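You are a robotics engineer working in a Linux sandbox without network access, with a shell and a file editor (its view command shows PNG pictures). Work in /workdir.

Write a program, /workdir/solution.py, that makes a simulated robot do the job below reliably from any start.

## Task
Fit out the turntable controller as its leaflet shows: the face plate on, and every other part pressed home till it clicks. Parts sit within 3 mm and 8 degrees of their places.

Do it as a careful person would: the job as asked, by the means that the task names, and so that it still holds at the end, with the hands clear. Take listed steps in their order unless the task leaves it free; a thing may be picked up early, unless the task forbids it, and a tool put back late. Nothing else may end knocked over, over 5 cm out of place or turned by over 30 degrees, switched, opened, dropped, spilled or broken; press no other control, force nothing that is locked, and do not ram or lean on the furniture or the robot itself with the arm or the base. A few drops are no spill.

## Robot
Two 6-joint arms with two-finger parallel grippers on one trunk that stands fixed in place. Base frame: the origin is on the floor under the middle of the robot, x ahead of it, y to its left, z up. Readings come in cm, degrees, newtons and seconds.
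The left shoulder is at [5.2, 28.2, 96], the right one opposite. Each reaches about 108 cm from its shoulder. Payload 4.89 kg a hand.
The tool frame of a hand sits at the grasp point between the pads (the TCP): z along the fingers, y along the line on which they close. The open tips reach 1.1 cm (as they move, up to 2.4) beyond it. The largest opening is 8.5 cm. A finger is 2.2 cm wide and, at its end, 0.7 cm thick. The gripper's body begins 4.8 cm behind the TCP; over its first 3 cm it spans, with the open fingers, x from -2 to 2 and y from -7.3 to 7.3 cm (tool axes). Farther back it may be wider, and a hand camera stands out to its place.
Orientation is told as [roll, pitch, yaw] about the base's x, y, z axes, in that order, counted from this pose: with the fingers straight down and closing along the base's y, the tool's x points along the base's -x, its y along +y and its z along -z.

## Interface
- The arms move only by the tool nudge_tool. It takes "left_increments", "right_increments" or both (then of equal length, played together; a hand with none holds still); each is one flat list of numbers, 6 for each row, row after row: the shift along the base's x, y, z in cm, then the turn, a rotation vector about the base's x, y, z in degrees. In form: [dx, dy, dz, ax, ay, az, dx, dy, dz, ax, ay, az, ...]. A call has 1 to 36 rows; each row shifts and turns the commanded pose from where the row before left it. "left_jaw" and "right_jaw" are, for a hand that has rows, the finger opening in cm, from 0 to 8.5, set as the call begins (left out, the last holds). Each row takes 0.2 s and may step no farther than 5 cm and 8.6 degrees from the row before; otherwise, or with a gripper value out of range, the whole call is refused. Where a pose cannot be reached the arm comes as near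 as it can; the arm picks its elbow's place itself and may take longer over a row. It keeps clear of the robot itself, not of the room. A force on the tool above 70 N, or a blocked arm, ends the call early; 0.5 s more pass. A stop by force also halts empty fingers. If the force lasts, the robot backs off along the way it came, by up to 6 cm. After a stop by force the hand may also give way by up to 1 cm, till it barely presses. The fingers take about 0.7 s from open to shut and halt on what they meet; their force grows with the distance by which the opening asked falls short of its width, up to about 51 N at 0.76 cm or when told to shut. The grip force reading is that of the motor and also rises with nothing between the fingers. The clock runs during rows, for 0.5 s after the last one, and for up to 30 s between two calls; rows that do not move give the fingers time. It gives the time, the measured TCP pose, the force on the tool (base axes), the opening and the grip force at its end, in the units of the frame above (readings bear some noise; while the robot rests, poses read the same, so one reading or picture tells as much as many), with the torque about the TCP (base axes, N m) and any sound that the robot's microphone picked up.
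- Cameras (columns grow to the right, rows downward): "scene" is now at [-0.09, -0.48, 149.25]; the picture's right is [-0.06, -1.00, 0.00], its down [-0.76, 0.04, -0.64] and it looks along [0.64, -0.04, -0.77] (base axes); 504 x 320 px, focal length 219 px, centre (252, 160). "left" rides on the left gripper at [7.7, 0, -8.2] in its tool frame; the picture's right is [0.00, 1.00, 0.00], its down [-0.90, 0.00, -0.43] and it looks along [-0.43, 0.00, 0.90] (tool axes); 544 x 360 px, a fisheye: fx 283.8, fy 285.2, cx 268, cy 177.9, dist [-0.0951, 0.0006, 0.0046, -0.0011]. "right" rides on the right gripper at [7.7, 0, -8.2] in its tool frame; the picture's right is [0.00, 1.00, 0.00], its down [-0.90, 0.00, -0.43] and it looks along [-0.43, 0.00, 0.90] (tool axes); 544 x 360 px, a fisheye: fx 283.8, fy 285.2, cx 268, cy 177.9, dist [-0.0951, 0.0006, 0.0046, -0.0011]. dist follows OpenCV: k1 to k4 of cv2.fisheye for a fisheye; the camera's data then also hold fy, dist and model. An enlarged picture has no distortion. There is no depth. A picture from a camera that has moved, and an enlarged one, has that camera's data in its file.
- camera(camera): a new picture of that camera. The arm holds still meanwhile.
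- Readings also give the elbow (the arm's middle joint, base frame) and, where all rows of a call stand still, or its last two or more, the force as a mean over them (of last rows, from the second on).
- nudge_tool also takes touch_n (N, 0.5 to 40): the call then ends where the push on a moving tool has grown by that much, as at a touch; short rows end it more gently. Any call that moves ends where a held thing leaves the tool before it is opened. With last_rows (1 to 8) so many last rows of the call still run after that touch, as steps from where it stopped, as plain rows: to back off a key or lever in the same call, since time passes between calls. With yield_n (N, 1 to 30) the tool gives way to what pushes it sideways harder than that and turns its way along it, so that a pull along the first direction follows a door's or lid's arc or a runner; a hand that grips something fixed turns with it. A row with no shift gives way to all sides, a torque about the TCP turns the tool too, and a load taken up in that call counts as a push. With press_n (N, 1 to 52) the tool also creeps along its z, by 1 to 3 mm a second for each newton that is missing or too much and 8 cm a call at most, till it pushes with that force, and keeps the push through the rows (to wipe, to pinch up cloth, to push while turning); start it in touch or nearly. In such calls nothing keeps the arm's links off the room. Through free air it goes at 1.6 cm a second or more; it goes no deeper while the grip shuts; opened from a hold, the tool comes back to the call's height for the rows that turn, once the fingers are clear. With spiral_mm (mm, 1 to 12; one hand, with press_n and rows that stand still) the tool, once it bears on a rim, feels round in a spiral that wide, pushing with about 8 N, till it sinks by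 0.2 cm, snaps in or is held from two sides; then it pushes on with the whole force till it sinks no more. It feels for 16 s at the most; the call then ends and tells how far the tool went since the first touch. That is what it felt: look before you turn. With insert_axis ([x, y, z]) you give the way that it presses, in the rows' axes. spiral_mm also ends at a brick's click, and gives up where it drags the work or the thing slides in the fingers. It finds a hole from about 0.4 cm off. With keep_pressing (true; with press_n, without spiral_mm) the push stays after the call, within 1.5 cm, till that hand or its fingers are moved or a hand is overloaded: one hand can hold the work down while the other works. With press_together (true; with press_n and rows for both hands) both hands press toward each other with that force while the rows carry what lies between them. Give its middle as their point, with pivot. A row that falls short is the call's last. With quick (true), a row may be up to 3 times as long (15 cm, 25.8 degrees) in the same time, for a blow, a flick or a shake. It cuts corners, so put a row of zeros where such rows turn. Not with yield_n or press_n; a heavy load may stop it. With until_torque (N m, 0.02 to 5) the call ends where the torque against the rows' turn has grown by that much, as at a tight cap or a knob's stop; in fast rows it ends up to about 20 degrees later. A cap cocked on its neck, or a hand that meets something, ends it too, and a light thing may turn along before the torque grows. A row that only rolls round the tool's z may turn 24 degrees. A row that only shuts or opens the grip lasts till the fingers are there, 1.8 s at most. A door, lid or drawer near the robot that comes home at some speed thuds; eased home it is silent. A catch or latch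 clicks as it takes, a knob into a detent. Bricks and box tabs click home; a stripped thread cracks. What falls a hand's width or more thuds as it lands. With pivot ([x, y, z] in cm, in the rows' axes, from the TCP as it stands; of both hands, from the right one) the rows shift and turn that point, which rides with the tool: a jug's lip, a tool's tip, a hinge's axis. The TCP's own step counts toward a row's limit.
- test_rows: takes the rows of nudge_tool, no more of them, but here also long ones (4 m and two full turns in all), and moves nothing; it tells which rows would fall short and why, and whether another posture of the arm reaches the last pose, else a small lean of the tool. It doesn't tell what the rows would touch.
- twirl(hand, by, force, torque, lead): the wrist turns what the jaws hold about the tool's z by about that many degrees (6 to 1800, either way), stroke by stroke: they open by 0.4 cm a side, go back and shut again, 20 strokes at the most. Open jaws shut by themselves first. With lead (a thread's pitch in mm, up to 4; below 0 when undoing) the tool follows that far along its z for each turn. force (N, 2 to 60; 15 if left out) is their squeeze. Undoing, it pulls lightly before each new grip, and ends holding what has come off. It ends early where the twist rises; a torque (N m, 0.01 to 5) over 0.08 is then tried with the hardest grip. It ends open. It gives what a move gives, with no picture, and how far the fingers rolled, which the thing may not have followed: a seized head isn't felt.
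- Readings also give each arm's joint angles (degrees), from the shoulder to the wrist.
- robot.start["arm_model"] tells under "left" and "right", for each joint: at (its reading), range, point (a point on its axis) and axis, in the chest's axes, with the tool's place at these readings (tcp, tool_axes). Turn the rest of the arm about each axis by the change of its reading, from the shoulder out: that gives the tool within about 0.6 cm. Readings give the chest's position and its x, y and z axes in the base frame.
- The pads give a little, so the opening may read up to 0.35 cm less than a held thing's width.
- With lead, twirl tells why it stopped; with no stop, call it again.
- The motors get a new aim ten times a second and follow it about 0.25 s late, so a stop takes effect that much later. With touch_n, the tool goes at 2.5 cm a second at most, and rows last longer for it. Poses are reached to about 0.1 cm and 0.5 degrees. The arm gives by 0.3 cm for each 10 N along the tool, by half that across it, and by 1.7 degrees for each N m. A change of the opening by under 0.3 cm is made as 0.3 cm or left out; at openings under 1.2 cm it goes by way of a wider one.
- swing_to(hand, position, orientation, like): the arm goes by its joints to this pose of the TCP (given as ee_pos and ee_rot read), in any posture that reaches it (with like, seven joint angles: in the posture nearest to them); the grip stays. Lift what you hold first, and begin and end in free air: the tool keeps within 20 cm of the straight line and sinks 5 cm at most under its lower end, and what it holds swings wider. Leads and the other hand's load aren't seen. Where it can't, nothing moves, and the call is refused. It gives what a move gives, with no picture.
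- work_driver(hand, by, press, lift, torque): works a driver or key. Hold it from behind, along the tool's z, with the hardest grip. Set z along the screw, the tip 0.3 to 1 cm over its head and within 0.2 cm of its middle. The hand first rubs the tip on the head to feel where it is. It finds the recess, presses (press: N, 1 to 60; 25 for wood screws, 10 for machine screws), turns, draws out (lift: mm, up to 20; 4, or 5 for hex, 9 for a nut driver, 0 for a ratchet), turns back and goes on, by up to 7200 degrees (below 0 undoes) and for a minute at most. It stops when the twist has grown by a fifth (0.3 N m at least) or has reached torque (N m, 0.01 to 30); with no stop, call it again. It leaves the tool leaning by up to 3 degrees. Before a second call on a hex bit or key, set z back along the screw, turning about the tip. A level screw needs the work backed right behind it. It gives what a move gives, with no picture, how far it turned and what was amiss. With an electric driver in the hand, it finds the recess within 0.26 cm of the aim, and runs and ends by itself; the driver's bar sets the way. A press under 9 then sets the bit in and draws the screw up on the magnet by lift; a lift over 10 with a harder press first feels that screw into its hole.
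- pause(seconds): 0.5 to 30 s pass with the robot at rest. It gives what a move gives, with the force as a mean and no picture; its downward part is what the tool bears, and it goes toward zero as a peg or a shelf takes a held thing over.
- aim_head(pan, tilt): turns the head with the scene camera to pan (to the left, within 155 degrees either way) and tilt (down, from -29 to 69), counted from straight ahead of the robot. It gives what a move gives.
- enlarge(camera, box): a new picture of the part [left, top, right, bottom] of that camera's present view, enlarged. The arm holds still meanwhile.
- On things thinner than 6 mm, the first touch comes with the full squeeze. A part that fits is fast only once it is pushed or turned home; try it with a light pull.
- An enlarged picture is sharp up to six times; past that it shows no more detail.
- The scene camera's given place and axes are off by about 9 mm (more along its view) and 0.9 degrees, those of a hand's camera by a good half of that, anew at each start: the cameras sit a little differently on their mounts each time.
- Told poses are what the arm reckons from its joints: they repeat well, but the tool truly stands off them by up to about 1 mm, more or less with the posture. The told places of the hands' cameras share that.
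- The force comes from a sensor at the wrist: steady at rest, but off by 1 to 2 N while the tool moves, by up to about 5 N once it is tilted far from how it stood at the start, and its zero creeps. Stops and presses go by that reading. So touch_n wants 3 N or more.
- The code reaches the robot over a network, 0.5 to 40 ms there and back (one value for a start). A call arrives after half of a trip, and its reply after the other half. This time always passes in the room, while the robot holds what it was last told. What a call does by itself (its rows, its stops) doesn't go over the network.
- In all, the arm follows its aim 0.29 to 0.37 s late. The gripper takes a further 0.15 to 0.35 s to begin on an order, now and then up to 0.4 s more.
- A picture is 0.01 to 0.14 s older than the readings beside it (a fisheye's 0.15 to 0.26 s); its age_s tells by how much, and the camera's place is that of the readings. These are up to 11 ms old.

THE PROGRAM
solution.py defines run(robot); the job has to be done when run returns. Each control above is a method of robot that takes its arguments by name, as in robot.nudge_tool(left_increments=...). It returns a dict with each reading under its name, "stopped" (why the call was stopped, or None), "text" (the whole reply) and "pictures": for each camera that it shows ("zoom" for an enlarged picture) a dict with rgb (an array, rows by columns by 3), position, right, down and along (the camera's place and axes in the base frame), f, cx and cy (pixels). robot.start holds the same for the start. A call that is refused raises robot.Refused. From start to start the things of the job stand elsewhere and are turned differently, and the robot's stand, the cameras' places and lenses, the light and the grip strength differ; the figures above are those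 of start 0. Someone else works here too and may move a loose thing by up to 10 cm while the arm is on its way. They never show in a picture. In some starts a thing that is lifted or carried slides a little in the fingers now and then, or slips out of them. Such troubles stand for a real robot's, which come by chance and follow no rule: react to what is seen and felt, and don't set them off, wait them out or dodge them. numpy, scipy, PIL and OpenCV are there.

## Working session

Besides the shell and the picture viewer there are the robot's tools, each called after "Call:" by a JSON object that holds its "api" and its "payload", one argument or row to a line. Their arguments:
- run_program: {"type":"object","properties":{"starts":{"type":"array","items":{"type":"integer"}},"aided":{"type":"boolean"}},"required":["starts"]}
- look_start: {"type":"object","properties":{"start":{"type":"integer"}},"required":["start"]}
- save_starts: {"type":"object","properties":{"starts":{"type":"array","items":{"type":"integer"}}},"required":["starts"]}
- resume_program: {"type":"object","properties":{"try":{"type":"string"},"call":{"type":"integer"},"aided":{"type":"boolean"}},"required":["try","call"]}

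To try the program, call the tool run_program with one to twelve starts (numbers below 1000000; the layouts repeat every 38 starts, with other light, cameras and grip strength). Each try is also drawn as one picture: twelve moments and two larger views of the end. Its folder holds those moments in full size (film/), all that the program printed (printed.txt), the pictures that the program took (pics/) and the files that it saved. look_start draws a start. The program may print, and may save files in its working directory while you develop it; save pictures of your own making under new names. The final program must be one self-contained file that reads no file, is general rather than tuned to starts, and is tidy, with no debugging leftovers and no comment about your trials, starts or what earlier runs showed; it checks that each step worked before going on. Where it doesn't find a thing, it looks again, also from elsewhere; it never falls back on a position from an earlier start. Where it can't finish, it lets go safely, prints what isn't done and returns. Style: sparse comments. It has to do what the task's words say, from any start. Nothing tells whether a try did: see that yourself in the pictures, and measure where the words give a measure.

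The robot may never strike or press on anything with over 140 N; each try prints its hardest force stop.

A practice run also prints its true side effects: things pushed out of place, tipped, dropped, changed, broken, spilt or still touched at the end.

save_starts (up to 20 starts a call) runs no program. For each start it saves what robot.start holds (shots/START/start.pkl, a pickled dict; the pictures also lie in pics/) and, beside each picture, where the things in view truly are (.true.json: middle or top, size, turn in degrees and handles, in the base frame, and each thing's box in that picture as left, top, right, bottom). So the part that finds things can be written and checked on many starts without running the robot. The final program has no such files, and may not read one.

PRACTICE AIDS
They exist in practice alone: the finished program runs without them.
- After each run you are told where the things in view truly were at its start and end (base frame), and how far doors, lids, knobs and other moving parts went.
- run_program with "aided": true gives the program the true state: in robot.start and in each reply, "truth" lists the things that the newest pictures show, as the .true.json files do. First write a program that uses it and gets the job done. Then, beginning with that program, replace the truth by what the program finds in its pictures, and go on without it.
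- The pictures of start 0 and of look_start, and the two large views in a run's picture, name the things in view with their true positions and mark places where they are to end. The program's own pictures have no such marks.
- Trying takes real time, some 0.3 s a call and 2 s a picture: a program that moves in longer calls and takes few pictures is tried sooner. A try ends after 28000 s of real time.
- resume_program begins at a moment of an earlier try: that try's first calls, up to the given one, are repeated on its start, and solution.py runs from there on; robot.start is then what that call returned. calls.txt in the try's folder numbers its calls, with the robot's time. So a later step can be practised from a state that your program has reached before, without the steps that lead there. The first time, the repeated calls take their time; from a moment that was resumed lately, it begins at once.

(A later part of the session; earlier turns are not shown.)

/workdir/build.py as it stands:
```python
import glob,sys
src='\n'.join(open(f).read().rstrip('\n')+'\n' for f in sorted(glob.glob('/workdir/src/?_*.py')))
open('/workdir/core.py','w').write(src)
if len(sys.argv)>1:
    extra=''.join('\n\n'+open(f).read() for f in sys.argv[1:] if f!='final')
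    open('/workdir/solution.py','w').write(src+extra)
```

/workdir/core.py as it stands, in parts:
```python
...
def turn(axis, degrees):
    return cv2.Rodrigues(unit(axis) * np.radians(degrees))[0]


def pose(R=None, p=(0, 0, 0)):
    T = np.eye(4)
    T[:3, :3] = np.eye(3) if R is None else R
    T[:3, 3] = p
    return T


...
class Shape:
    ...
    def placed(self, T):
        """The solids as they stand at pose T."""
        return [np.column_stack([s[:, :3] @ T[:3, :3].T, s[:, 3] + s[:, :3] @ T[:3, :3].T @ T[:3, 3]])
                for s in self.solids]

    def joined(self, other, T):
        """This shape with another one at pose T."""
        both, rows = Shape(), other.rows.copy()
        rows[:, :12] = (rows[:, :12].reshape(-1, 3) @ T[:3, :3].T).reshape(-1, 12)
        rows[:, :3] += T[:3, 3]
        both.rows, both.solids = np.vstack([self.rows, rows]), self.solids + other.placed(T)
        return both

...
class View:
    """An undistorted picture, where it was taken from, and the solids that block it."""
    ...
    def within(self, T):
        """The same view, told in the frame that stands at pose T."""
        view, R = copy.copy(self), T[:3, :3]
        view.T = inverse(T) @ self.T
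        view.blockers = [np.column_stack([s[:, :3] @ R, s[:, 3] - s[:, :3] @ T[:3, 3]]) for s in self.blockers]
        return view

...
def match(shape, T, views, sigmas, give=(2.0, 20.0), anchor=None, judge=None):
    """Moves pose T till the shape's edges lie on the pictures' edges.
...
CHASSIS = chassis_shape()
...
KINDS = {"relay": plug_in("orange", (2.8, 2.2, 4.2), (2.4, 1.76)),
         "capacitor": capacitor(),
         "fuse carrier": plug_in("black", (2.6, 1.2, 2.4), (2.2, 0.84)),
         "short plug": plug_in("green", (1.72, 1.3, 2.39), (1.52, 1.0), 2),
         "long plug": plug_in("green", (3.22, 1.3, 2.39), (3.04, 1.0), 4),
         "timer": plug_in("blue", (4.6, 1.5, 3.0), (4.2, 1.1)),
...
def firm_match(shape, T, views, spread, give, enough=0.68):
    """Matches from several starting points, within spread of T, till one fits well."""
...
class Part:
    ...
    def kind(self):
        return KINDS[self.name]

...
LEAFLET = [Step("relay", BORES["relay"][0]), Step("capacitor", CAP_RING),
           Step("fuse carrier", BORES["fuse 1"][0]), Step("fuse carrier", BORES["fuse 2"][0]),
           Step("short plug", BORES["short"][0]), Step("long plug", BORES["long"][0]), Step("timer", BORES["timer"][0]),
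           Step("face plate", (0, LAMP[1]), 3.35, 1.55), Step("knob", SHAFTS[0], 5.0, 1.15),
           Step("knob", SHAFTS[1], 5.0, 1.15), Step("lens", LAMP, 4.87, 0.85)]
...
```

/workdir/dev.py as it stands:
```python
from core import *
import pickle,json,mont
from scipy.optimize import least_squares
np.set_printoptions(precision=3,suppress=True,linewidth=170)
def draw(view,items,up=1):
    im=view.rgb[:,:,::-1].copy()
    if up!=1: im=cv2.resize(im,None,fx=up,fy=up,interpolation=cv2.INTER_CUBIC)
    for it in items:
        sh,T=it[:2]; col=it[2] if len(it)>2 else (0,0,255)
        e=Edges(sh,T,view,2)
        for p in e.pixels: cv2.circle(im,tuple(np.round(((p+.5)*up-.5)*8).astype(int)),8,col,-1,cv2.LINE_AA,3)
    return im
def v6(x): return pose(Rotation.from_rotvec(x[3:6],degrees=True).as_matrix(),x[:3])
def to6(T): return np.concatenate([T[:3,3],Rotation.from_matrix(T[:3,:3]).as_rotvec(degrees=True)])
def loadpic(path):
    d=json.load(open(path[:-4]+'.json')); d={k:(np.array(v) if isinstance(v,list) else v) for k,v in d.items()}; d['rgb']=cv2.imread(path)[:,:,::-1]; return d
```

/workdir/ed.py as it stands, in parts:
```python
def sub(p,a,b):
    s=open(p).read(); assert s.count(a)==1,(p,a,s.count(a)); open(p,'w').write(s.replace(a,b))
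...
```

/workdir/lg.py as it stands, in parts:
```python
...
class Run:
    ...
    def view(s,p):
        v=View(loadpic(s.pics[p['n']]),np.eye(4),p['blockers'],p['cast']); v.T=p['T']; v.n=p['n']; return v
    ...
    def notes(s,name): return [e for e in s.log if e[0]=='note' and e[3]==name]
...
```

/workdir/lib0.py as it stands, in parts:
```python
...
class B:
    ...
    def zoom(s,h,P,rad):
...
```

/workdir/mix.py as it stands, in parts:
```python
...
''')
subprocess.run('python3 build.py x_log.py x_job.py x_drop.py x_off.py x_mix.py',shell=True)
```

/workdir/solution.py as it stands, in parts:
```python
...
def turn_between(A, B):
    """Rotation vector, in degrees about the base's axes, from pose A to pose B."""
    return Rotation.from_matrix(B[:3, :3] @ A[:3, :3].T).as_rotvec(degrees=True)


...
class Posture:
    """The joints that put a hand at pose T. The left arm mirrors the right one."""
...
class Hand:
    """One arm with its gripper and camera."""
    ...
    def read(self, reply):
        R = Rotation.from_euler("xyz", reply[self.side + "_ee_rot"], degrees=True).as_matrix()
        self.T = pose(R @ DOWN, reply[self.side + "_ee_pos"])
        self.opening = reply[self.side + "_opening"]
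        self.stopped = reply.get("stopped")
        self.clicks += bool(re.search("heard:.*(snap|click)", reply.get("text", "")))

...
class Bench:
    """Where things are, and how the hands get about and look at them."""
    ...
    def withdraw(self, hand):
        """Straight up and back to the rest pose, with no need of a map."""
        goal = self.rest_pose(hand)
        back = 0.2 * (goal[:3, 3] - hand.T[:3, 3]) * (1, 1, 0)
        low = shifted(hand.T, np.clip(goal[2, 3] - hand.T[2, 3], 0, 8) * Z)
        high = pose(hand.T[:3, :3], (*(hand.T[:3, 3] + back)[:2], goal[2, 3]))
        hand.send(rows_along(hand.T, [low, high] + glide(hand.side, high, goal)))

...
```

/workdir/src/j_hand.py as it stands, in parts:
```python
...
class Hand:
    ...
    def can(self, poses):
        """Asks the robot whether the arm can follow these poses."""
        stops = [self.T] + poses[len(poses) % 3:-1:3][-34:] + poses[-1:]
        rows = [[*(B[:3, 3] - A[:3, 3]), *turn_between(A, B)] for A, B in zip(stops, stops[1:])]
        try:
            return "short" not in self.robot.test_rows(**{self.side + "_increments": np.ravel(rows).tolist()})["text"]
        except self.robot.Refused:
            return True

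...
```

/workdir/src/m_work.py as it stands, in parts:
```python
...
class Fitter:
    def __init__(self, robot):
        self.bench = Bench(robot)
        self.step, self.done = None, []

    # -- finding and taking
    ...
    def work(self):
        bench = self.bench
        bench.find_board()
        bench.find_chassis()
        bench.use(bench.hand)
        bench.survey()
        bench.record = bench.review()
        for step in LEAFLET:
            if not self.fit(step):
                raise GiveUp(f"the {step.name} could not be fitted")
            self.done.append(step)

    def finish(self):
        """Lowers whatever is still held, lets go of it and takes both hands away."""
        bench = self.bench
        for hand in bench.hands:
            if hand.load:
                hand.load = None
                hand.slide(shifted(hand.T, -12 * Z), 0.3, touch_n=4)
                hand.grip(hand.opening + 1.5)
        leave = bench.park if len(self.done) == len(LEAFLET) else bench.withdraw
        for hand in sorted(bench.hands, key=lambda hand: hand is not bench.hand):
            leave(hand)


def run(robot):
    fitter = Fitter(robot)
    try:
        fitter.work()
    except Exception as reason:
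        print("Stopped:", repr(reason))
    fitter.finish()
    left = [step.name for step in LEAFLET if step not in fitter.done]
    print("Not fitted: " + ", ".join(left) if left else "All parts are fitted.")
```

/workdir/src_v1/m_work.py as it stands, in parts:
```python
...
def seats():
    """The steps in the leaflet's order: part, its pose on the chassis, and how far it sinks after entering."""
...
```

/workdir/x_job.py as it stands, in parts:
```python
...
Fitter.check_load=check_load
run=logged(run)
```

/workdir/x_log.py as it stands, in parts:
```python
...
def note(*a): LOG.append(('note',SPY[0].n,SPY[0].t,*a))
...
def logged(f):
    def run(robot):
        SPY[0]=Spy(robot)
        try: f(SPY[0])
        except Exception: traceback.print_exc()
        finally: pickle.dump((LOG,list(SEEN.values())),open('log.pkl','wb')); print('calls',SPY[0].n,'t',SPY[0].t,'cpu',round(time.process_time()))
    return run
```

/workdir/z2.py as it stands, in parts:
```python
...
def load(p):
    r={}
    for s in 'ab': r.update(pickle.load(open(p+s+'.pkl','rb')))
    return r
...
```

```bash
cd /workdir && cat > z4.py <<'E'
# support of fitted parts vs empty seats in the review views
from lg import *
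import collections
res=collections.defaultdict(list)
for d in sys.argv[2:]:
    r=Run(d); rv=r.notes('review')
    for e in rv[::2]:
        st=e[5]; C=st['chassis']; fitted=[(KINDS[p['name']],p['T']) for p in st['fitted']]; vs=[r.view(v) for v in e[4].values()]
        if len(fitted)<1: continue
        for i,step in enumerate(LEAFLET):
            if i==len(fitted): continue
            T=fitted[i][1] if i<len(fitted) else step.seat
            if i>7 and len(fitted)<8: continue
            hide=CHASSIS.placed(C)+[s for j,(k,U) in enumerate(fitted) if j!=i for s in k.shape.placed(C@U)]
            if len(fitted)<11: hide+=LEAFLET[len(fitted)].kind.shape.placed(C@LEAFLET[len(fitted)].seat)
            for v in vs: v.blockers=hide
            U,s=match(step.kind.shape,C@T,vs,(0.08,0.05,0.03),(0.1,2))
            res[step.name,i<len(fitted)].append((s,d,e[1]))
pickle.dump(dict(res),open(sys.argv[1],'wb'))
E
(OMP_NUM_THREADS=1 python3 z4.py a1.pkl runs/027_* runs/029_start154[2-6] & OMP_NUM_THREADS=1 python3 z4.py a2.pkl runs/028_* runs/029_start15[5]* runs/029_start154[7-9]; wait); python3 - <<'E'
import pickle,numpy as np
a,b=(pickle.load(open(f,'rb')) for f in('a1.pkl','a2.pkl'))
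for n in dict.fromkeys(k[0] for k in a):
    f,e=([x[0] for x in a.get((n,q),[])+b.get((n,q),[])] for q in(True,False))
    print(f'{n:13} fitted {len(f):4}',np.percentile(f,[0,2,50]).round(2) if f else '',f' empty {len(e):4}',np.percentile(e,[50,98,100]).round(2) if e else '')
E
```

```text
relay         fitted  178 [0.46 0.52 0.74]  empty    0 
fuse carrier  fitted  251 [0.59 0.62 0.71]  empty   70 [0.33 0.48 0.59]
short plug    fitted  106 [0.64 0.64 0.71]  empty   68 [0.33 0.39 0.4 ]
long plug     fitted   75 [0.65 0.67 0.73]  empty   72 [0.33 0.4  0.41]
timer         fitted   72 [0.71 0.71 0.77]  empty  103 [0.35 0.48 0.49]
face plate    fitted   41 [0.68 0.69 0.85]  empty  106 [0.27 0.39 0.4 ]
capacitor     fitted  145 [0.64 0.68 0.79]  empty    0 
knob          fitted   42 [0.81 0.81 0.89]  empty    6 [0.07 0.09 0.09]
lens          fitted    0   empty   34 [0.15 0.25 0.25]
```

```bash
cd /workdir && cat > z5.py <<'E'
from lg import *
rows=[]
for d in sorted(glob.glob('runs/02[789]_*')):
    r=Run(d); e=r.notes('review')[-1]; st=e[5]
    if len(st['fitted'])<10: continue
    vs=[r.view(v).within(v['chassis']) for v in e[4].values()]
    Ts=[p['T'] for p in st['fitted']]+[LEAFLET[10].seat]
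    rows.append([match(s.kind.shape,T,vs,(0.08,0.05,0.03),(0.1,2))[1] for s,T in zip(LEAFLET,Ts)])
rows=np.array(rows); print(len(rows)); print('min',rows.min(0).round(2)); print('med',np.median(rows,0).round(2))
A=CHASSIS
for s in LEAFLET: A=A.joined(s.kind.shape,s.seat)
for d,c in (('runs/030_start2048',(45.6,-42.9,-86)),('runs/030_start2049',(72.5,1.1,-45))):
    fs=sorted(glob.glob(d+'/pics/*zoom.png'),key=lambda f:int(os.path.basename(f).split('_')[0]))[-3:]; vs=[]
    for f in fs:
        v=View(loadpic(f)); C=pose(turn(Z,c[2]),(c[0],c[1],74.9))
        T,s=firm_match(A,C,[v],0.6,(1.0,2.0),0.6); v.blockers=A.placed(T); vs.append(v.within(T)); print(round(s,2),end=' ')
    print(d,np.round([match(s.kind.shape,s.seat,vs,(0.08,0.05,0.03),(0.1,2))[1] for s in LEAFLET],2))
E
python3 z5.py
```

```text
35
min [0.47 0.67 0.63 0.6  0.64 0.66 0.72 0.65 0.81 0.83 0.66]
med [0.75 0.8  0.7  0.72 0.72 0.74 0.78 0.77 0.89 0.9  0.82]
0.63 0.64 0.62 runs/030_start2048 [0.81 0.79 0.66 0.66 0.37 0.75 0.75 0.68 0.88 0.89 0.71]
0.71 0.69 0.69 runs/030_start2049 [0.76 0.86 0.68 0.67 0.73 0.73 0.79 0.9  0.89 0.91 0.82]
```

```bash
cd /workdir && python3 - <<'E'
from ed import *
p='src/m_work.py'
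sub(p,'        self.step, self.done = None, []\n','        self.step = None\n')
sub(p,'''could not be fitted")
            self.done.append(step)
''','''could not be fitted")

    def missing(self):
        """The steps that are not done, or whose parts the last views no longer show in their seats."""
        views = [view.within(view.chassis) for view in self.bench.record.values()]
        there = [not views or match(part.kind.shape, part.T, views, (0.08, 0.05, 0.03), (0.1, 2))[1] > 0.44
                 for part in self.bench.fitted]
        return [step for step, seen in itertools.zip_longest(LEAFLET, there) if not seen]
''')
sub(p,'len(self.done) == len(LEAFLET)','len(bench.fitted) == len(LEAFLET)')
sub(p,'left = [step.name for step in LEAFLET if step not in fitter.done]','left = [step.name for step in fitter.missing()]')
s=open('x_job.py').read()
s=s.replace("run=logged(run)","""_rise=Hand.rise
def rise(h,by):
    n=SPY[0].n; T=h.T; r=_rise(h,by)
    if SPY[0].n>n+1: note('rise',h.side,np.round(by,1),np.round(h.T[:3,3]-T[:3,3],1),np.round(turn_between(T,h.T)),r); print('rise needed help at call',n,np.round(by,1),np.round(h.T[:3,3]-T[:3,3],1))
    return r
Hand.rise=rise
run=logged(run)""")
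open('x_job.py','w').write(s)
E
grep -n "done" src/*.py | head; cat > x_esc.py <<'E'
def run(robot):
    robot.start.setdefault("pictures", {})
    for s in ("left", "right"):
        robot.start["pictures"].setdefault(s, None)
    b = Bench(robot); h = b.hands[0]
    print(h.rise(5 * Z), h.T[:3, 3].round(1), Posture("right", h.T).wrist.round(1))
    b.withdraw(h); print(h.T[:3, 3].round(1), Posture("right", h.T).wrist.round(1))
E
python3 build.py x_esc.py
```

```text
src/m_work.py:366:        """The steps that are not done, or whose parts the last views no longer show in their seats."""
```

Call:
{"api": "resume_program", "payload": {
  "try": "runs/030_start2048",
  "call": 504
}}

```text
start 2048: the program ran to its end; ended at 760 s after 6 calls; force stops 0; side effects: none; picture: runs/034_start2048/film.png
truly, at the start (base frame, cm): controller chassis middle [46.3, -40.8, 78.0], turned -88.0 degrees; face plate middle [34.1, -22.2, 75.6], turned -88.0 degrees; orange relay middle [53.4, -22.1, 76.0], turned 7.0 degrees; fuse carrier middle [33.0, -52.9, 75.5], turned -96.0 degrees; fuse carrier middle [39.2, -68.1, 75.5], turned -149.0 degrees; short terminal plug middle [34.4, -36.2, 75.5], turned 112.0 degrees; long terminal plug middle [56.0, -28.6, 75.5], turned 49.0 degrees; timer module middle [51.1, -56.3, 75.6], turned 131.0 degrees; round capacitor middle [40.0, -18.9, 76.1], turned 15.0 degrees; fluted knob middle [31.5, -64.0, 75.7], turned -18.0 degrees; fluted knob middle [29.7, -48.2, 75.7], turned -42.0 degrees; red lamp lens middle [56.4, -68.1, 75.7], turned -63.0 degrees; blue work board middle [44.3, -40.8, 74.4], turned -88.0 degrees; controller leaflet middle [73.6, -57.6, 87.3], turned -93.0 degrees; purple cloth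 middle [70.2, -13.8, 75.6], its own corners [[71.8, -1.6, 74.1], [76.5, -14.1, 74.1], [63.2, -21.0, 74.1], [61.4, -18.3, 74.1]], 26% lying open
truly, at the end (base frame, cm): controller chassis middle [46.4, -40.8, 78.0], turned -88.0 degrees; face plate middle [34.1, -22.2, 75.6], turned -88.0 degrees; orange relay middle [50.7, -33.3, 79.8], turned 93.0 degrees; fuse carrier middle [51.2, -47.5, 79.0], turned -87.0 degrees; fuse carrier middle [51.0, -42.9, 79.0], turned -87.0 degrees; short terminal plug middle [46.5, -33.4, 78.9], turned 92.0 degrees; long terminal plug middle [52.8, -21.9, 76.1], turned 38.0 degrees; timer module middle [51.1, -56.3, 75.6], turned 131.0 degrees; round capacitor middle [50.9, -38.0, 79.7], turned -108.0 degrees; fluted knob middle [31.5, -64.0, 75.7], turned -18.0 degrees; fluted knob middle [29.7, -48.2, 75.7], turned -42.0 degrees; red lamp lens middle [56.4, -68.1, 75.7], turned -63.0 degrees; blue work board middle [44.4, -40.9, 74.4], turned -88.0 degrees; controller leaflet middle [73.6, -57.6, 87.3], turned -93.0 degrees
True [ 51.3 -20.1  84.7] [  7.2  57.7 -97.3]
[ 44.7 -52.3 114. ] [  0.2  -0.2 -19.4]
```

```bash
cd /workdir && python3 build.py final
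```

```text
(no output)
```

```bash
cd /workdir && python3 - <<'E'
from ed import *
sub('src/j_hand.py','''        stops = [self.T] + poses[len(poses) % 3:-1:3][-34:] + poses[-1:]
''','''        stops = [self.T] + poses[:-1:min(len(poses) // 35 + 1, 3)][-35:] + poses[-1:]
''')
E
python3 build.py x_log.py x_job.py; cp -r src src_v9; python3 -c "print([(s,s%38) for s in (2048,2086,2124,2084,2122,2075,2087,2088,2089,2090,2091,2095)])"
```

```text
[(2048, 34), (2086, 34), (2124, 34), (2084, 32), (2122, 32), (2075, 23), (2087, 35), (2088, 36), (2089, 37), (2090, 0), (2091, 1), (2095, 5)]
```

Call:
{"api": "run_program", "payload": {
  "starts": [2048,2086,2124,2084,2122,2075],
  "aided": true
}}

```text
start 2048: the program ran to its end; ended at 1282 s after 841 calls; force stops 0; side effects: none; picture: runs/035_start2048/film.png
truly, at the start (base frame, cm): controller chassis middle [46.3, -40.8, 78.0], turned -88.0 degrees; face plate middle [34.1, -22.2, 75.6], turned -88.0 degrees; orange relay middle [53.4, -22.1, 76.0], turned 7.0 degrees; fuse carrier middle [33.0, -52.9, 75.5], turned -96.0 degrees; fuse carrier middle [39.2, -68.1, 75.5], turned -149.0 degrees; short terminal plug middle [34.4, -36.2, 75.5], turned 112.0 degrees; long terminal plug middle [56.0, -28.6, 75.5], turned 49.0 degrees; timer module middle [51.1, -56.3, 75.6], turned 131.0 degrees; round capacitor middle [40.0, -18.9, 76.1], turned 15.0 degrees; fluted knob middle [31.5, -64.0, 75.7], turned -18.0 degrees; fluted knob middle [29.7, -48.2, 75.7], turned -42.0 degrees; red lamp lens middle [56.4, -68.1, 75.7], turned -63.0 degrees; blue work board middle [44.3, -40.8, 74.4], turned -88.0 degrees; controller leaflet middle [73.6, -57.6, 87.3], turned -93.0 degrees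; purple cloth middle [70.2, -13.8, 75.6], its own corners [[71.8, -1.6, 74.1], [76.5, -14.1, 74.1], [63.2, -21.0, 74.1], [61.4, -18.3, 74.1]], 26% lying open
truly, at the end (base frame, cm): controller chassis middle [46.5, -40.8, 78.0], turned -88.0 degrees; face plate middle [41.8, -40.9, 79.0], turned -87.0 degrees; orange relay middle [50.7, -33.3, 79.8], turned 93.0 degrees; fuse carrier middle [51.3, -47.5, 79.0], turned -88.0 degrees; fuse carrier middle [51.1, -42.9, 79.0], turned -88.0 degrees; short terminal plug middle [46.6, -33.4, 78.9], turned 91.0 degrees; long terminal plug middle [46.8, -38.6, 78.9], turned 93.0 degrees; timer module middle [47.0, -45.8, 79.2], turned 93.0 degrees; round capacitor middle [50.9, -38.1, 79.7], turned -12.0 degrees; fluted knob middle [41.6, -34.8, 80.7], turned 39.0 degrees; fluted knob middle [41.8, -40.6, 80.7], turned -10.0 degrees; red lamp lens middle [42.1, -47.2, 80.6], turned -61.0 degrees
The capacitor was not gripped; looking for it again.
All parts are fitted.
calls 841 t 1282.4 cpu 45

start 2086: the program ran to its end; ended at 1235 s after 819 calls; force stops 0; side effects: none; picture: runs/035_start2086/film.png
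truly, at the start (base frame, cm): controller chassis middle [46.3, -40.8, 78.0], turned -88.0 degrees; face plate middle [34.1, -22.2, 75.6], turned -88.0 degrees; orange relay middle [53.4, -22.1, 76.0], turned 7.0 degrees; fuse carrier middle [33.0, -52.9, 75.5], turned -96.0 degrees; fuse carrier middle [39.2, -68.1, 75.5], turned -149.0 degrees; short terminal plug middle [34.4, -36.2, 75.5], turned 112.0 degrees; long terminal plug middle [56.0, -28.6, 75.5], turned 49.0 degrees; timer module middle [51.1, -56.3, 75.6], turned 131.0 degrees; round capacitor middle [40.0, -18.9, 76.1], turned 15.0 degrees; fluted knob middle [31.5, -64.0, 75.7], turned -18.0 degrees; fluted knob middle [29.7, -48.2, 75.7], turned -42.0 degrees; red lamp lens middle [56.4, -68.1, 75.7], turned -63.0 degrees; blue work board middle [44.3, -40.8, 74.4], turned -88.0 degrees; purple cloth middle [70.2, -13.8, 75.6], its own corners [[71.8, -1.6, 74.1], [76.5, -14.1, 74.1], [63.2, -21.0, 74.1], [61.4, -18.3, 74.1]], 26% lying open; controller leaflet middle [73.6, -57.6, 87.3], turned -93.0 degrees
truly, at the end (base frame, cm): controller chassis middle [46.4, -40.8, 78.0], turned -88.0 degrees; face plate middle [41.8, -40.9, 79.0], turned -88.0 degrees; orange relay middle [50.7, -33.3, 79.8], turned 92.0 degrees; fuse carrier middle [51.2, -47.5, 79.0], turned -88.0 degrees; fuse carrier middle [51.1, -42.9, 79.0], turned -88.0 degrees; short terminal plug middle [46.5, -33.3, 78.9], turned 92.0 degrees; long terminal plug middle [46.7, -38.6, 78.9], turned 91.0 degrees; timer module middle [47.0, -45.8, 79.2], turned 92.0 degrees; round capacitor middle [50.9, -38.0, 79.7], turned -109.0 degrees; fluted knob middle [41.8, -40.5, 80.7], turned 20.0 degrees; fluted knob middle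 [41.6, -34.8, 80.7], turned -4.0 degrees; red lamp lens middle [42.0, -47.1, 80.6], turned -51.0 degrees
All parts are fitted.
calls 819 t 1234.7 cpu 49

start 2124: the program ran to its end; ended at 1383 s after 936 calls; force stops 0; side effects: none; picture: runs/035_start2124/film.png
truly, at the start (base frame, cm): controller chassis middle [46.3, -40.8, 78.0], turned -88.0 degrees; face plate middle [34.1, -22.2, 75.6], turned -88.0 degrees; orange relay middle [53.4, -22.1, 76.0], turned 7.0 degrees; fuse carrier middle [33.0, -52.9, 75.5], turned -96.0 degrees; fuse carrier middle [39.2, -68.1, 75.5], turned -149.0 degrees; short terminal plug middle [34.4, -36.2, 75.5], turned 112.0 degrees; long terminal plug middle [56.0, -28.6, 75.5], turned 49.0 degrees; timer module middle [51.0, -56.3, 75.6], turned 131.0 degrees; round capacitor middle [40.0, -18.9, 76.1], turned 15.0 degrees; fluted knob middle [31.5, -64.0, 75.7], turned -18.0 degrees; fluted knob middle [29.7, -48.2, 75.7], turned -42.0 degrees; red lamp lens middle [56.4, -68.1, 75.7], turned -63.0 degrees; purple cloth middle [70.2, -13.8, 75.6], its own corners [[71.8, -1.6, 74.1], [76.5, -14.1, 74.1], [63.2, -21.1, 74.1], [61.4, -18.3, 74.1]], 26% lying open
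truly, at the end (base frame, cm): controller chassis middle [46.4, -40.8, 78.0], turned -88.0 degrees; face plate middle [41.8, -41.0, 79.0], turned -88.0 degrees; orange relay middle [50.7, -33.3, 79.8], turned 91.0 degrees; fuse carrier middle [51.1, -42.9, 78.9], turned -89.0 degrees; fuse carrier middle [51.3, -47.4, 79.0], turned -87.0 degrees; short terminal plug middle [46.5, -33.4, 78.9], turned 92.0 degrees; long terminal plug middle [46.7, -38.6, 78.9], turned 92.0 degrees; timer module middle [47.0, -45.8, 79.2], turned 92.0 degrees; round capacitor middle [50.9, -38.1, 79.7], turned -128.0 degrees; fluted knob middle [41.8, -40.6, 80.7], turned 30.0 degrees; fluted knob middle [41.6, -34.8, 80.7], turned 25.0 degrees; red lamp lens middle [42.0, -47.2, 80.6], turned -48.0 degrees
The timer slipped out of the fingers; looking for it.
The knob slipped out of the fingers; looking for it.
All parts are fitted.
calls 936 t 1382.9 cpu 55

start 2084: the program ran to its end; ended at 905 s after 630 calls; force stops 0; side effects: none; picture: runs/035_start2084/film.png
truly, at the start (base frame, cm): controller chassis middle [44.8, -42.2, 78.0], turned -91.0 degrees; face plate middle [33.6, -23.0, 75.6], turned -91.0 degrees; orange relay middle [33.0, -36.9, 76.0], turned 101.0 degrees; fuse carrier middle [39.8, -62.6, 75.5], turned 120.0 degrees; fuse carrier middle [36.9, -68.1, 75.5], turned 70.0 degrees; short terminal plug middle [41.4, -14.3, 75.5], turned 162.0 degrees; long terminal plug middle [52.8, -22.7, 75.5], turned 148.0 degrees; timer module middle [28.7, -56.6, 75.6], turned 77.0 degrees; round capacitor middle [57.6, -32.2, 76.1], turned -67.0 degrees; fluted knob middle [43.4, -57.1, 75.7], turned -35.0 degrees; fluted knob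 middle [49.9, -60.5, 75.7], turned 88.0 degrees; red lamp lens middle [55.9, -68.1, 75.7], turned 37.0 degrees; blue work board middle [42.8, -42.1, 74.4], turned -91.0 degrees
truly, at the end (base frame, cm): controller chassis middle [44.8, -42.2, 78.0], turned -91.0 degrees; face plate middle [40.2, -42.2, 79.0], turned -91.0 degrees; orange relay middle [49.5, -34.9, 79.8], turned 90.0 degrees; fuse carrier middle [49.4, -44.5, 78.9], turned 90.0 degrees; fuse carrier middle [49.3, -49.0, 78.9], turned 88.0 degrees; short terminal plug middle [45.3, -34.8, 78.9], turned -91.0 degrees; long terminal plug middle [45.2, -40.0, 78.9], turned -91.0 degrees; timer module middle [45.1, -47.2, 79.2], turned 90.0 degrees; round capacitor middle [49.4, -39.7, 79.6], turned 88.0 degrees; fluted knob middle [40.2, -41.7, 80.7], turned -18.0 degrees; fluted knob middle [40.3, -35.9, 80.7], turned 118.0 degrees; red lamp lens middle [40.1, -48.3, 80.6], turned 39.0 degrees
All parts are fitted.
calls 630 t 905.2 cpu 34

start 2122: the program ran to its end; ended at 996 s after 663 calls; force stops 0; side effects: none; picture: runs/035_start2122/film.png
truly, at the start (base frame, cm): controller chassis middle [44.7, -42.2, 78.0], turned -91.0 degrees; face plate middle [33.5, -23.0, 75.6], turned -91.0 degrees; orange relay middle [33.0, -36.9, 76.0], turned 101.0 degrees; fuse carrier middle [39.7, -62.6, 75.5], turned 120.0 degrees; fuse carrier middle [36.9, -68.1, 75.5], turned 70.0 degrees; short terminal plug middle [41.4, -14.3, 75.5], turned 162.0 degrees; long terminal plug middle [52.8, -22.7, 75.5], turned 148.0 degrees; timer module middle [28.7, -56.6, 75.6], turned 77.0 degrees; round capacitor middle [57.6, -32.3, 76.1], turned -67.0 degrees; fluted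 knob middle [43.4, -57.2, 75.7], turned -35.0 degrees; fluted knob middle [49.8, -60.6, 75.7], turned 88.0 degrees; red lamp lens middle [55.9, -68.2, 75.7], turned 37.0 degrees; purple cloth middle [70.2, -13.8, 75.6], its own corners [[71.8, -1.6, 74.1], [76.5, -14.1, 74.1], [63.2, -21.1, 74.1], [61.4, -18.3, 74.1]], 26% lying open; cross coupler middle [59.5, -93.5, 75.3], turned -45.0 degrees; blue work board middle [42.7, -42.1, 74.4], turned -91.0 degrees
truly, at the end (base frame, cm): controller chassis middle [44.8, -42.2, 78.0], turned -91.0 degrees; face plate middle [40.2, -42.1, 79.0], turned -91.0 degrees; orange relay middle [49.5, -34.9, 79.8], turned 90.0 degrees; fuse carrier middle [49.4, -44.5, 78.9], turned 89.0 degrees; fuse carrier middle [49.3, -49.0, 78.9], turned 90.0 degrees; short terminal plug middle [45.3, -34.8, 78.9], turned 89.0 degrees; long terminal plug middle [45.2, -40.0, 78.9], turned -91.0 degrees; timer module middle [45.1, -47.2, 79.2], turned 90.0 degrees; round capacitor middle [49.5, -39.6, 79.6], turned 104.0 degrees; fluted knob middle [40.2, -41.7, 80.7], turned -24.0 degrees; fluted knob middle [40.3, -35.9, 80.7], turned 120.0 degrees; red lamp lens middle [40.1, -48.3, 80.6], turned 41.0 degrees
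The relay slipped out of the fingers; looking for it.
All parts are fitted.
calls 663 t 996.1 cpu 35

start 2075: the program ran to its end; ended at 1275 s after 840 calls; force stops 0; side effects: none; picture: runs/035_start2075/film.png
truly, at the start (base frame, cm): controller chassis middle [80.2, 0.3, 78.0], turned -46.0 degrees; face plate middle [52.5, 11.2, 75.6], turned 134.0 degrees; orange relay middle [75.4, 19.7, 76.0], turned 159.0 degrees; fuse carrier middle [86.6, -21.0, 75.5], turned -169.0 degrees; fuse carrier middle [98.0, -1.1, 75.5], turned 178.0 degrees; short terminal plug middle [66.7, 13.6, 75.5], turned -178.0 degrees; long terminal plug middle [59.3, 15.6, 75.5], turned 55.0 degrees; timer module middle [88.4, -27.1, 75.6], turned 36.0 degrees; round capacitor middle [72.3, 16.3, 76.1], turned -12.0 degrees; fluted knob middle [93.2, 1.2, 75.7], turned 117.0 degrees; fluted knob middle [77.1, -15.1, 75.7], turned 59.0 degrees; red lamp lens middle [88.8, -15.9, 75.7], turned 133.0 degrees; blue work board middle [78.7, -1.1, 74.4], turned -46.0 degrees; purple cloth middle [77.1, 36.4, 75.6], its own corners [[69.6, 46.1, 74.1], [81.7, 40.6, 74.1], [77.2, 26.2, 74.1], [74.1, 26.9, 74.1]], 26% lying open
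truly, at the end (base frame, cm): controller chassis middle [80.2, 0.3, 78.0], turned -46.0 degrees; face plate middle [76.9, -2.9, 79.0], turned -46.0 degrees; orange relay middle [78.4, 8.8, 79.8], turned 134.0 degrees; fuse carrier middle [88.3, -1.4, 78.9], turned 133.0 degrees; fuse carrier middle [85.1, 2.0, 78.9], turned 134.0 degrees; short terminal plug middle [75.4, 5.9, 78.9], turned 133.0 degrees; long terminal plug middle [79.0, 2.2, 78.9], turned 133.0 degrees; timer module middle [84.0, -3.0, 79.3], turned 133.0 degrees; round capacitor middle [81.8, 5.4, 79.7], turned -63.0 degrees; fluted knob middle [72.6, 1.6, 80.7], turned 115.0 degrees; fluted knob middle [76.6, -2.6, 80.7], turned 74.0 degrees; red lamp lens middle [81.2, -7.3, 80.6], turned 157.0 degrees
The relay slipped out of the fingers; looking for it.
All parts are fitted.
calls 840 t 1275.3 cpu 48
```

```bash
cd /workdir && python3 build.py final && cp solution.py solution_036.py; diff -r src src_v9 && awk 'length>120' solution.py | wc -l; grep -c "SPY\|pickle" solution.py; python3 - <<'E'
from lg import *
for d in sorted(glob.glob('runs/035_*')):
    log,_=pickle.load(open(d+'/log.pkl','rb'))
    print(d,'surveys',sum(e[0]=='note' and e[3]=='map' for e in log),'plans',sum(e[0]=='note' and e[3]=='plan' for e in log),'no-plan',sum(e[0]=='note' and e[3]=='plan' and e[6] is None for e in log),'refused tests',sum(e[0]=='note' and e[3]=='short' for e in log))
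    for e in log:
        if e[0]=='move' and any('out of reach' in x for x in e[11]): print('  ',e[1],e[3],e[4],e[6],e[7],[x[55:170] for x in e[11] if 'out of reach' in x])
E
diff solution_030.py solution.py
```

```text
0
0
runs/035_start2048 surveys 2 plans 23 no-plan 0 refused tests 34
runs/035_start2075 surveys 1 plans 24 no-plan 0 refused tests 2
runs/035_start2084 surveys 1 plans 18 no-plan 0 refused tests 1
runs/035_start2086 surveys 1 plans 21 no-plan 0 refused tests 43
   128 right 18 [28.41, -40.29, 113.9] [-0.8, -19.8, -26.9] ["an: row 5 (row 5: the arm would meet the robot's body; short by 0.4 cm and 1.0 degrees)"]
runs/035_start2122 surveys 1 plans 19 no-plan 0 refused tests 4
runs/035_start2124 surveys 2 plans 27 no-plan 0 refused tests 47
1116c1116
<         stops = [self.T] + poses[len(poses) % 3:-1:3][-34:] + poses[-1:]
---
>         stops = [self.T] + poses[:-1:min(len(poses) // 35 + 1, 3)][-35:] + poses[-1:]
1128a1129,1138
>     def rise(self, by):
>         """Shifts upward; where the arm would meet itself, the wrist straightens. Tells whether it ran unhindered."""
>         top = shifted(self.T, by)
>         free = self.slide(top)
>         for keep in (0.9, 0.7):
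>             if free and top[2, 3] - self.T[2, 3] > 0.5:
>                 straighter = pose_for(self.side, top[:3, 3], Posture(self.side, self.T).wrist * (keep, keep, 1))
>                 free = not self.can([straighter]) or self.slide(straighter)
>         return free
> 
1290,1291c1300,1301
<         up = self.over(hand, hand.T)
<         if up[2, 3] - hand.T[2, 3] > 0.3 and not hand.slide(up):
---
>         lift = self.over(hand, hand.T)[2, 3] - hand.T[2, 3]
>         if lift > 0.3 and not hand.rise(lift * Z):
1315,1318c1325,1328
<         back = 0.2 * (goal[:3, 3] - hand.T[:3, 3]) * (1, 1, 0)
<         low = shifted(hand.T, np.clip(goal[2, 3] - hand.T[2, 3], 0, 8) * Z)
<         high = pose(hand.T[:3, :3], (*(hand.T[:3, 3] + back)[:2], goal[2, 3]))
<         hand.send(rows_along(hand.T, [low, high] + glide(hand.side, high, goal)))
---
>         hand.rise(np.clip(goal[2, 3] - hand.T[2, 3], 0, 8) * Z)
>         hand.rise((goal - hand.T)[:3, 3] * (0.2, 0.2, 1))
>         if hand.T[2, 3] > goal[2, 3] - 10:
>             hand.send(rows_along(hand.T, glide(hand.side, hand.T, goal)))
1943c1953
<         self.step, self.done = None, []
---
>         self.step = None
2249c2259,2265
<             self.done.append(step)
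---
> 
>     def missing(self):
>         """The steps that are not done, or whose parts the last views no longer show in their seats."""
>         views = [view.within(view.chassis) for view in self.bench.record.values()]
>         there = [not views or match(part.kind.shape, part.T, views, (0.08, 0.05, 0.03), (0.1, 2))[1] > 0.44
>                  for part in self.bench.fitted]
>         return [step for step, seen in itertools.zip_longest(LEAFLET, there) if not seen]
2259c2275
<         leave = bench.park if len(self.done) == len(LEAFLET) else bench.withdraw
---
>         leave = bench.park if len(bench.fitted) == len(LEAFLET) else bench.withdraw
2271c2287
<     left = [step.name for step in LEAFLET if step not in fitter.done]
---
>     left = [step.name for step in fitter.missing()]
```

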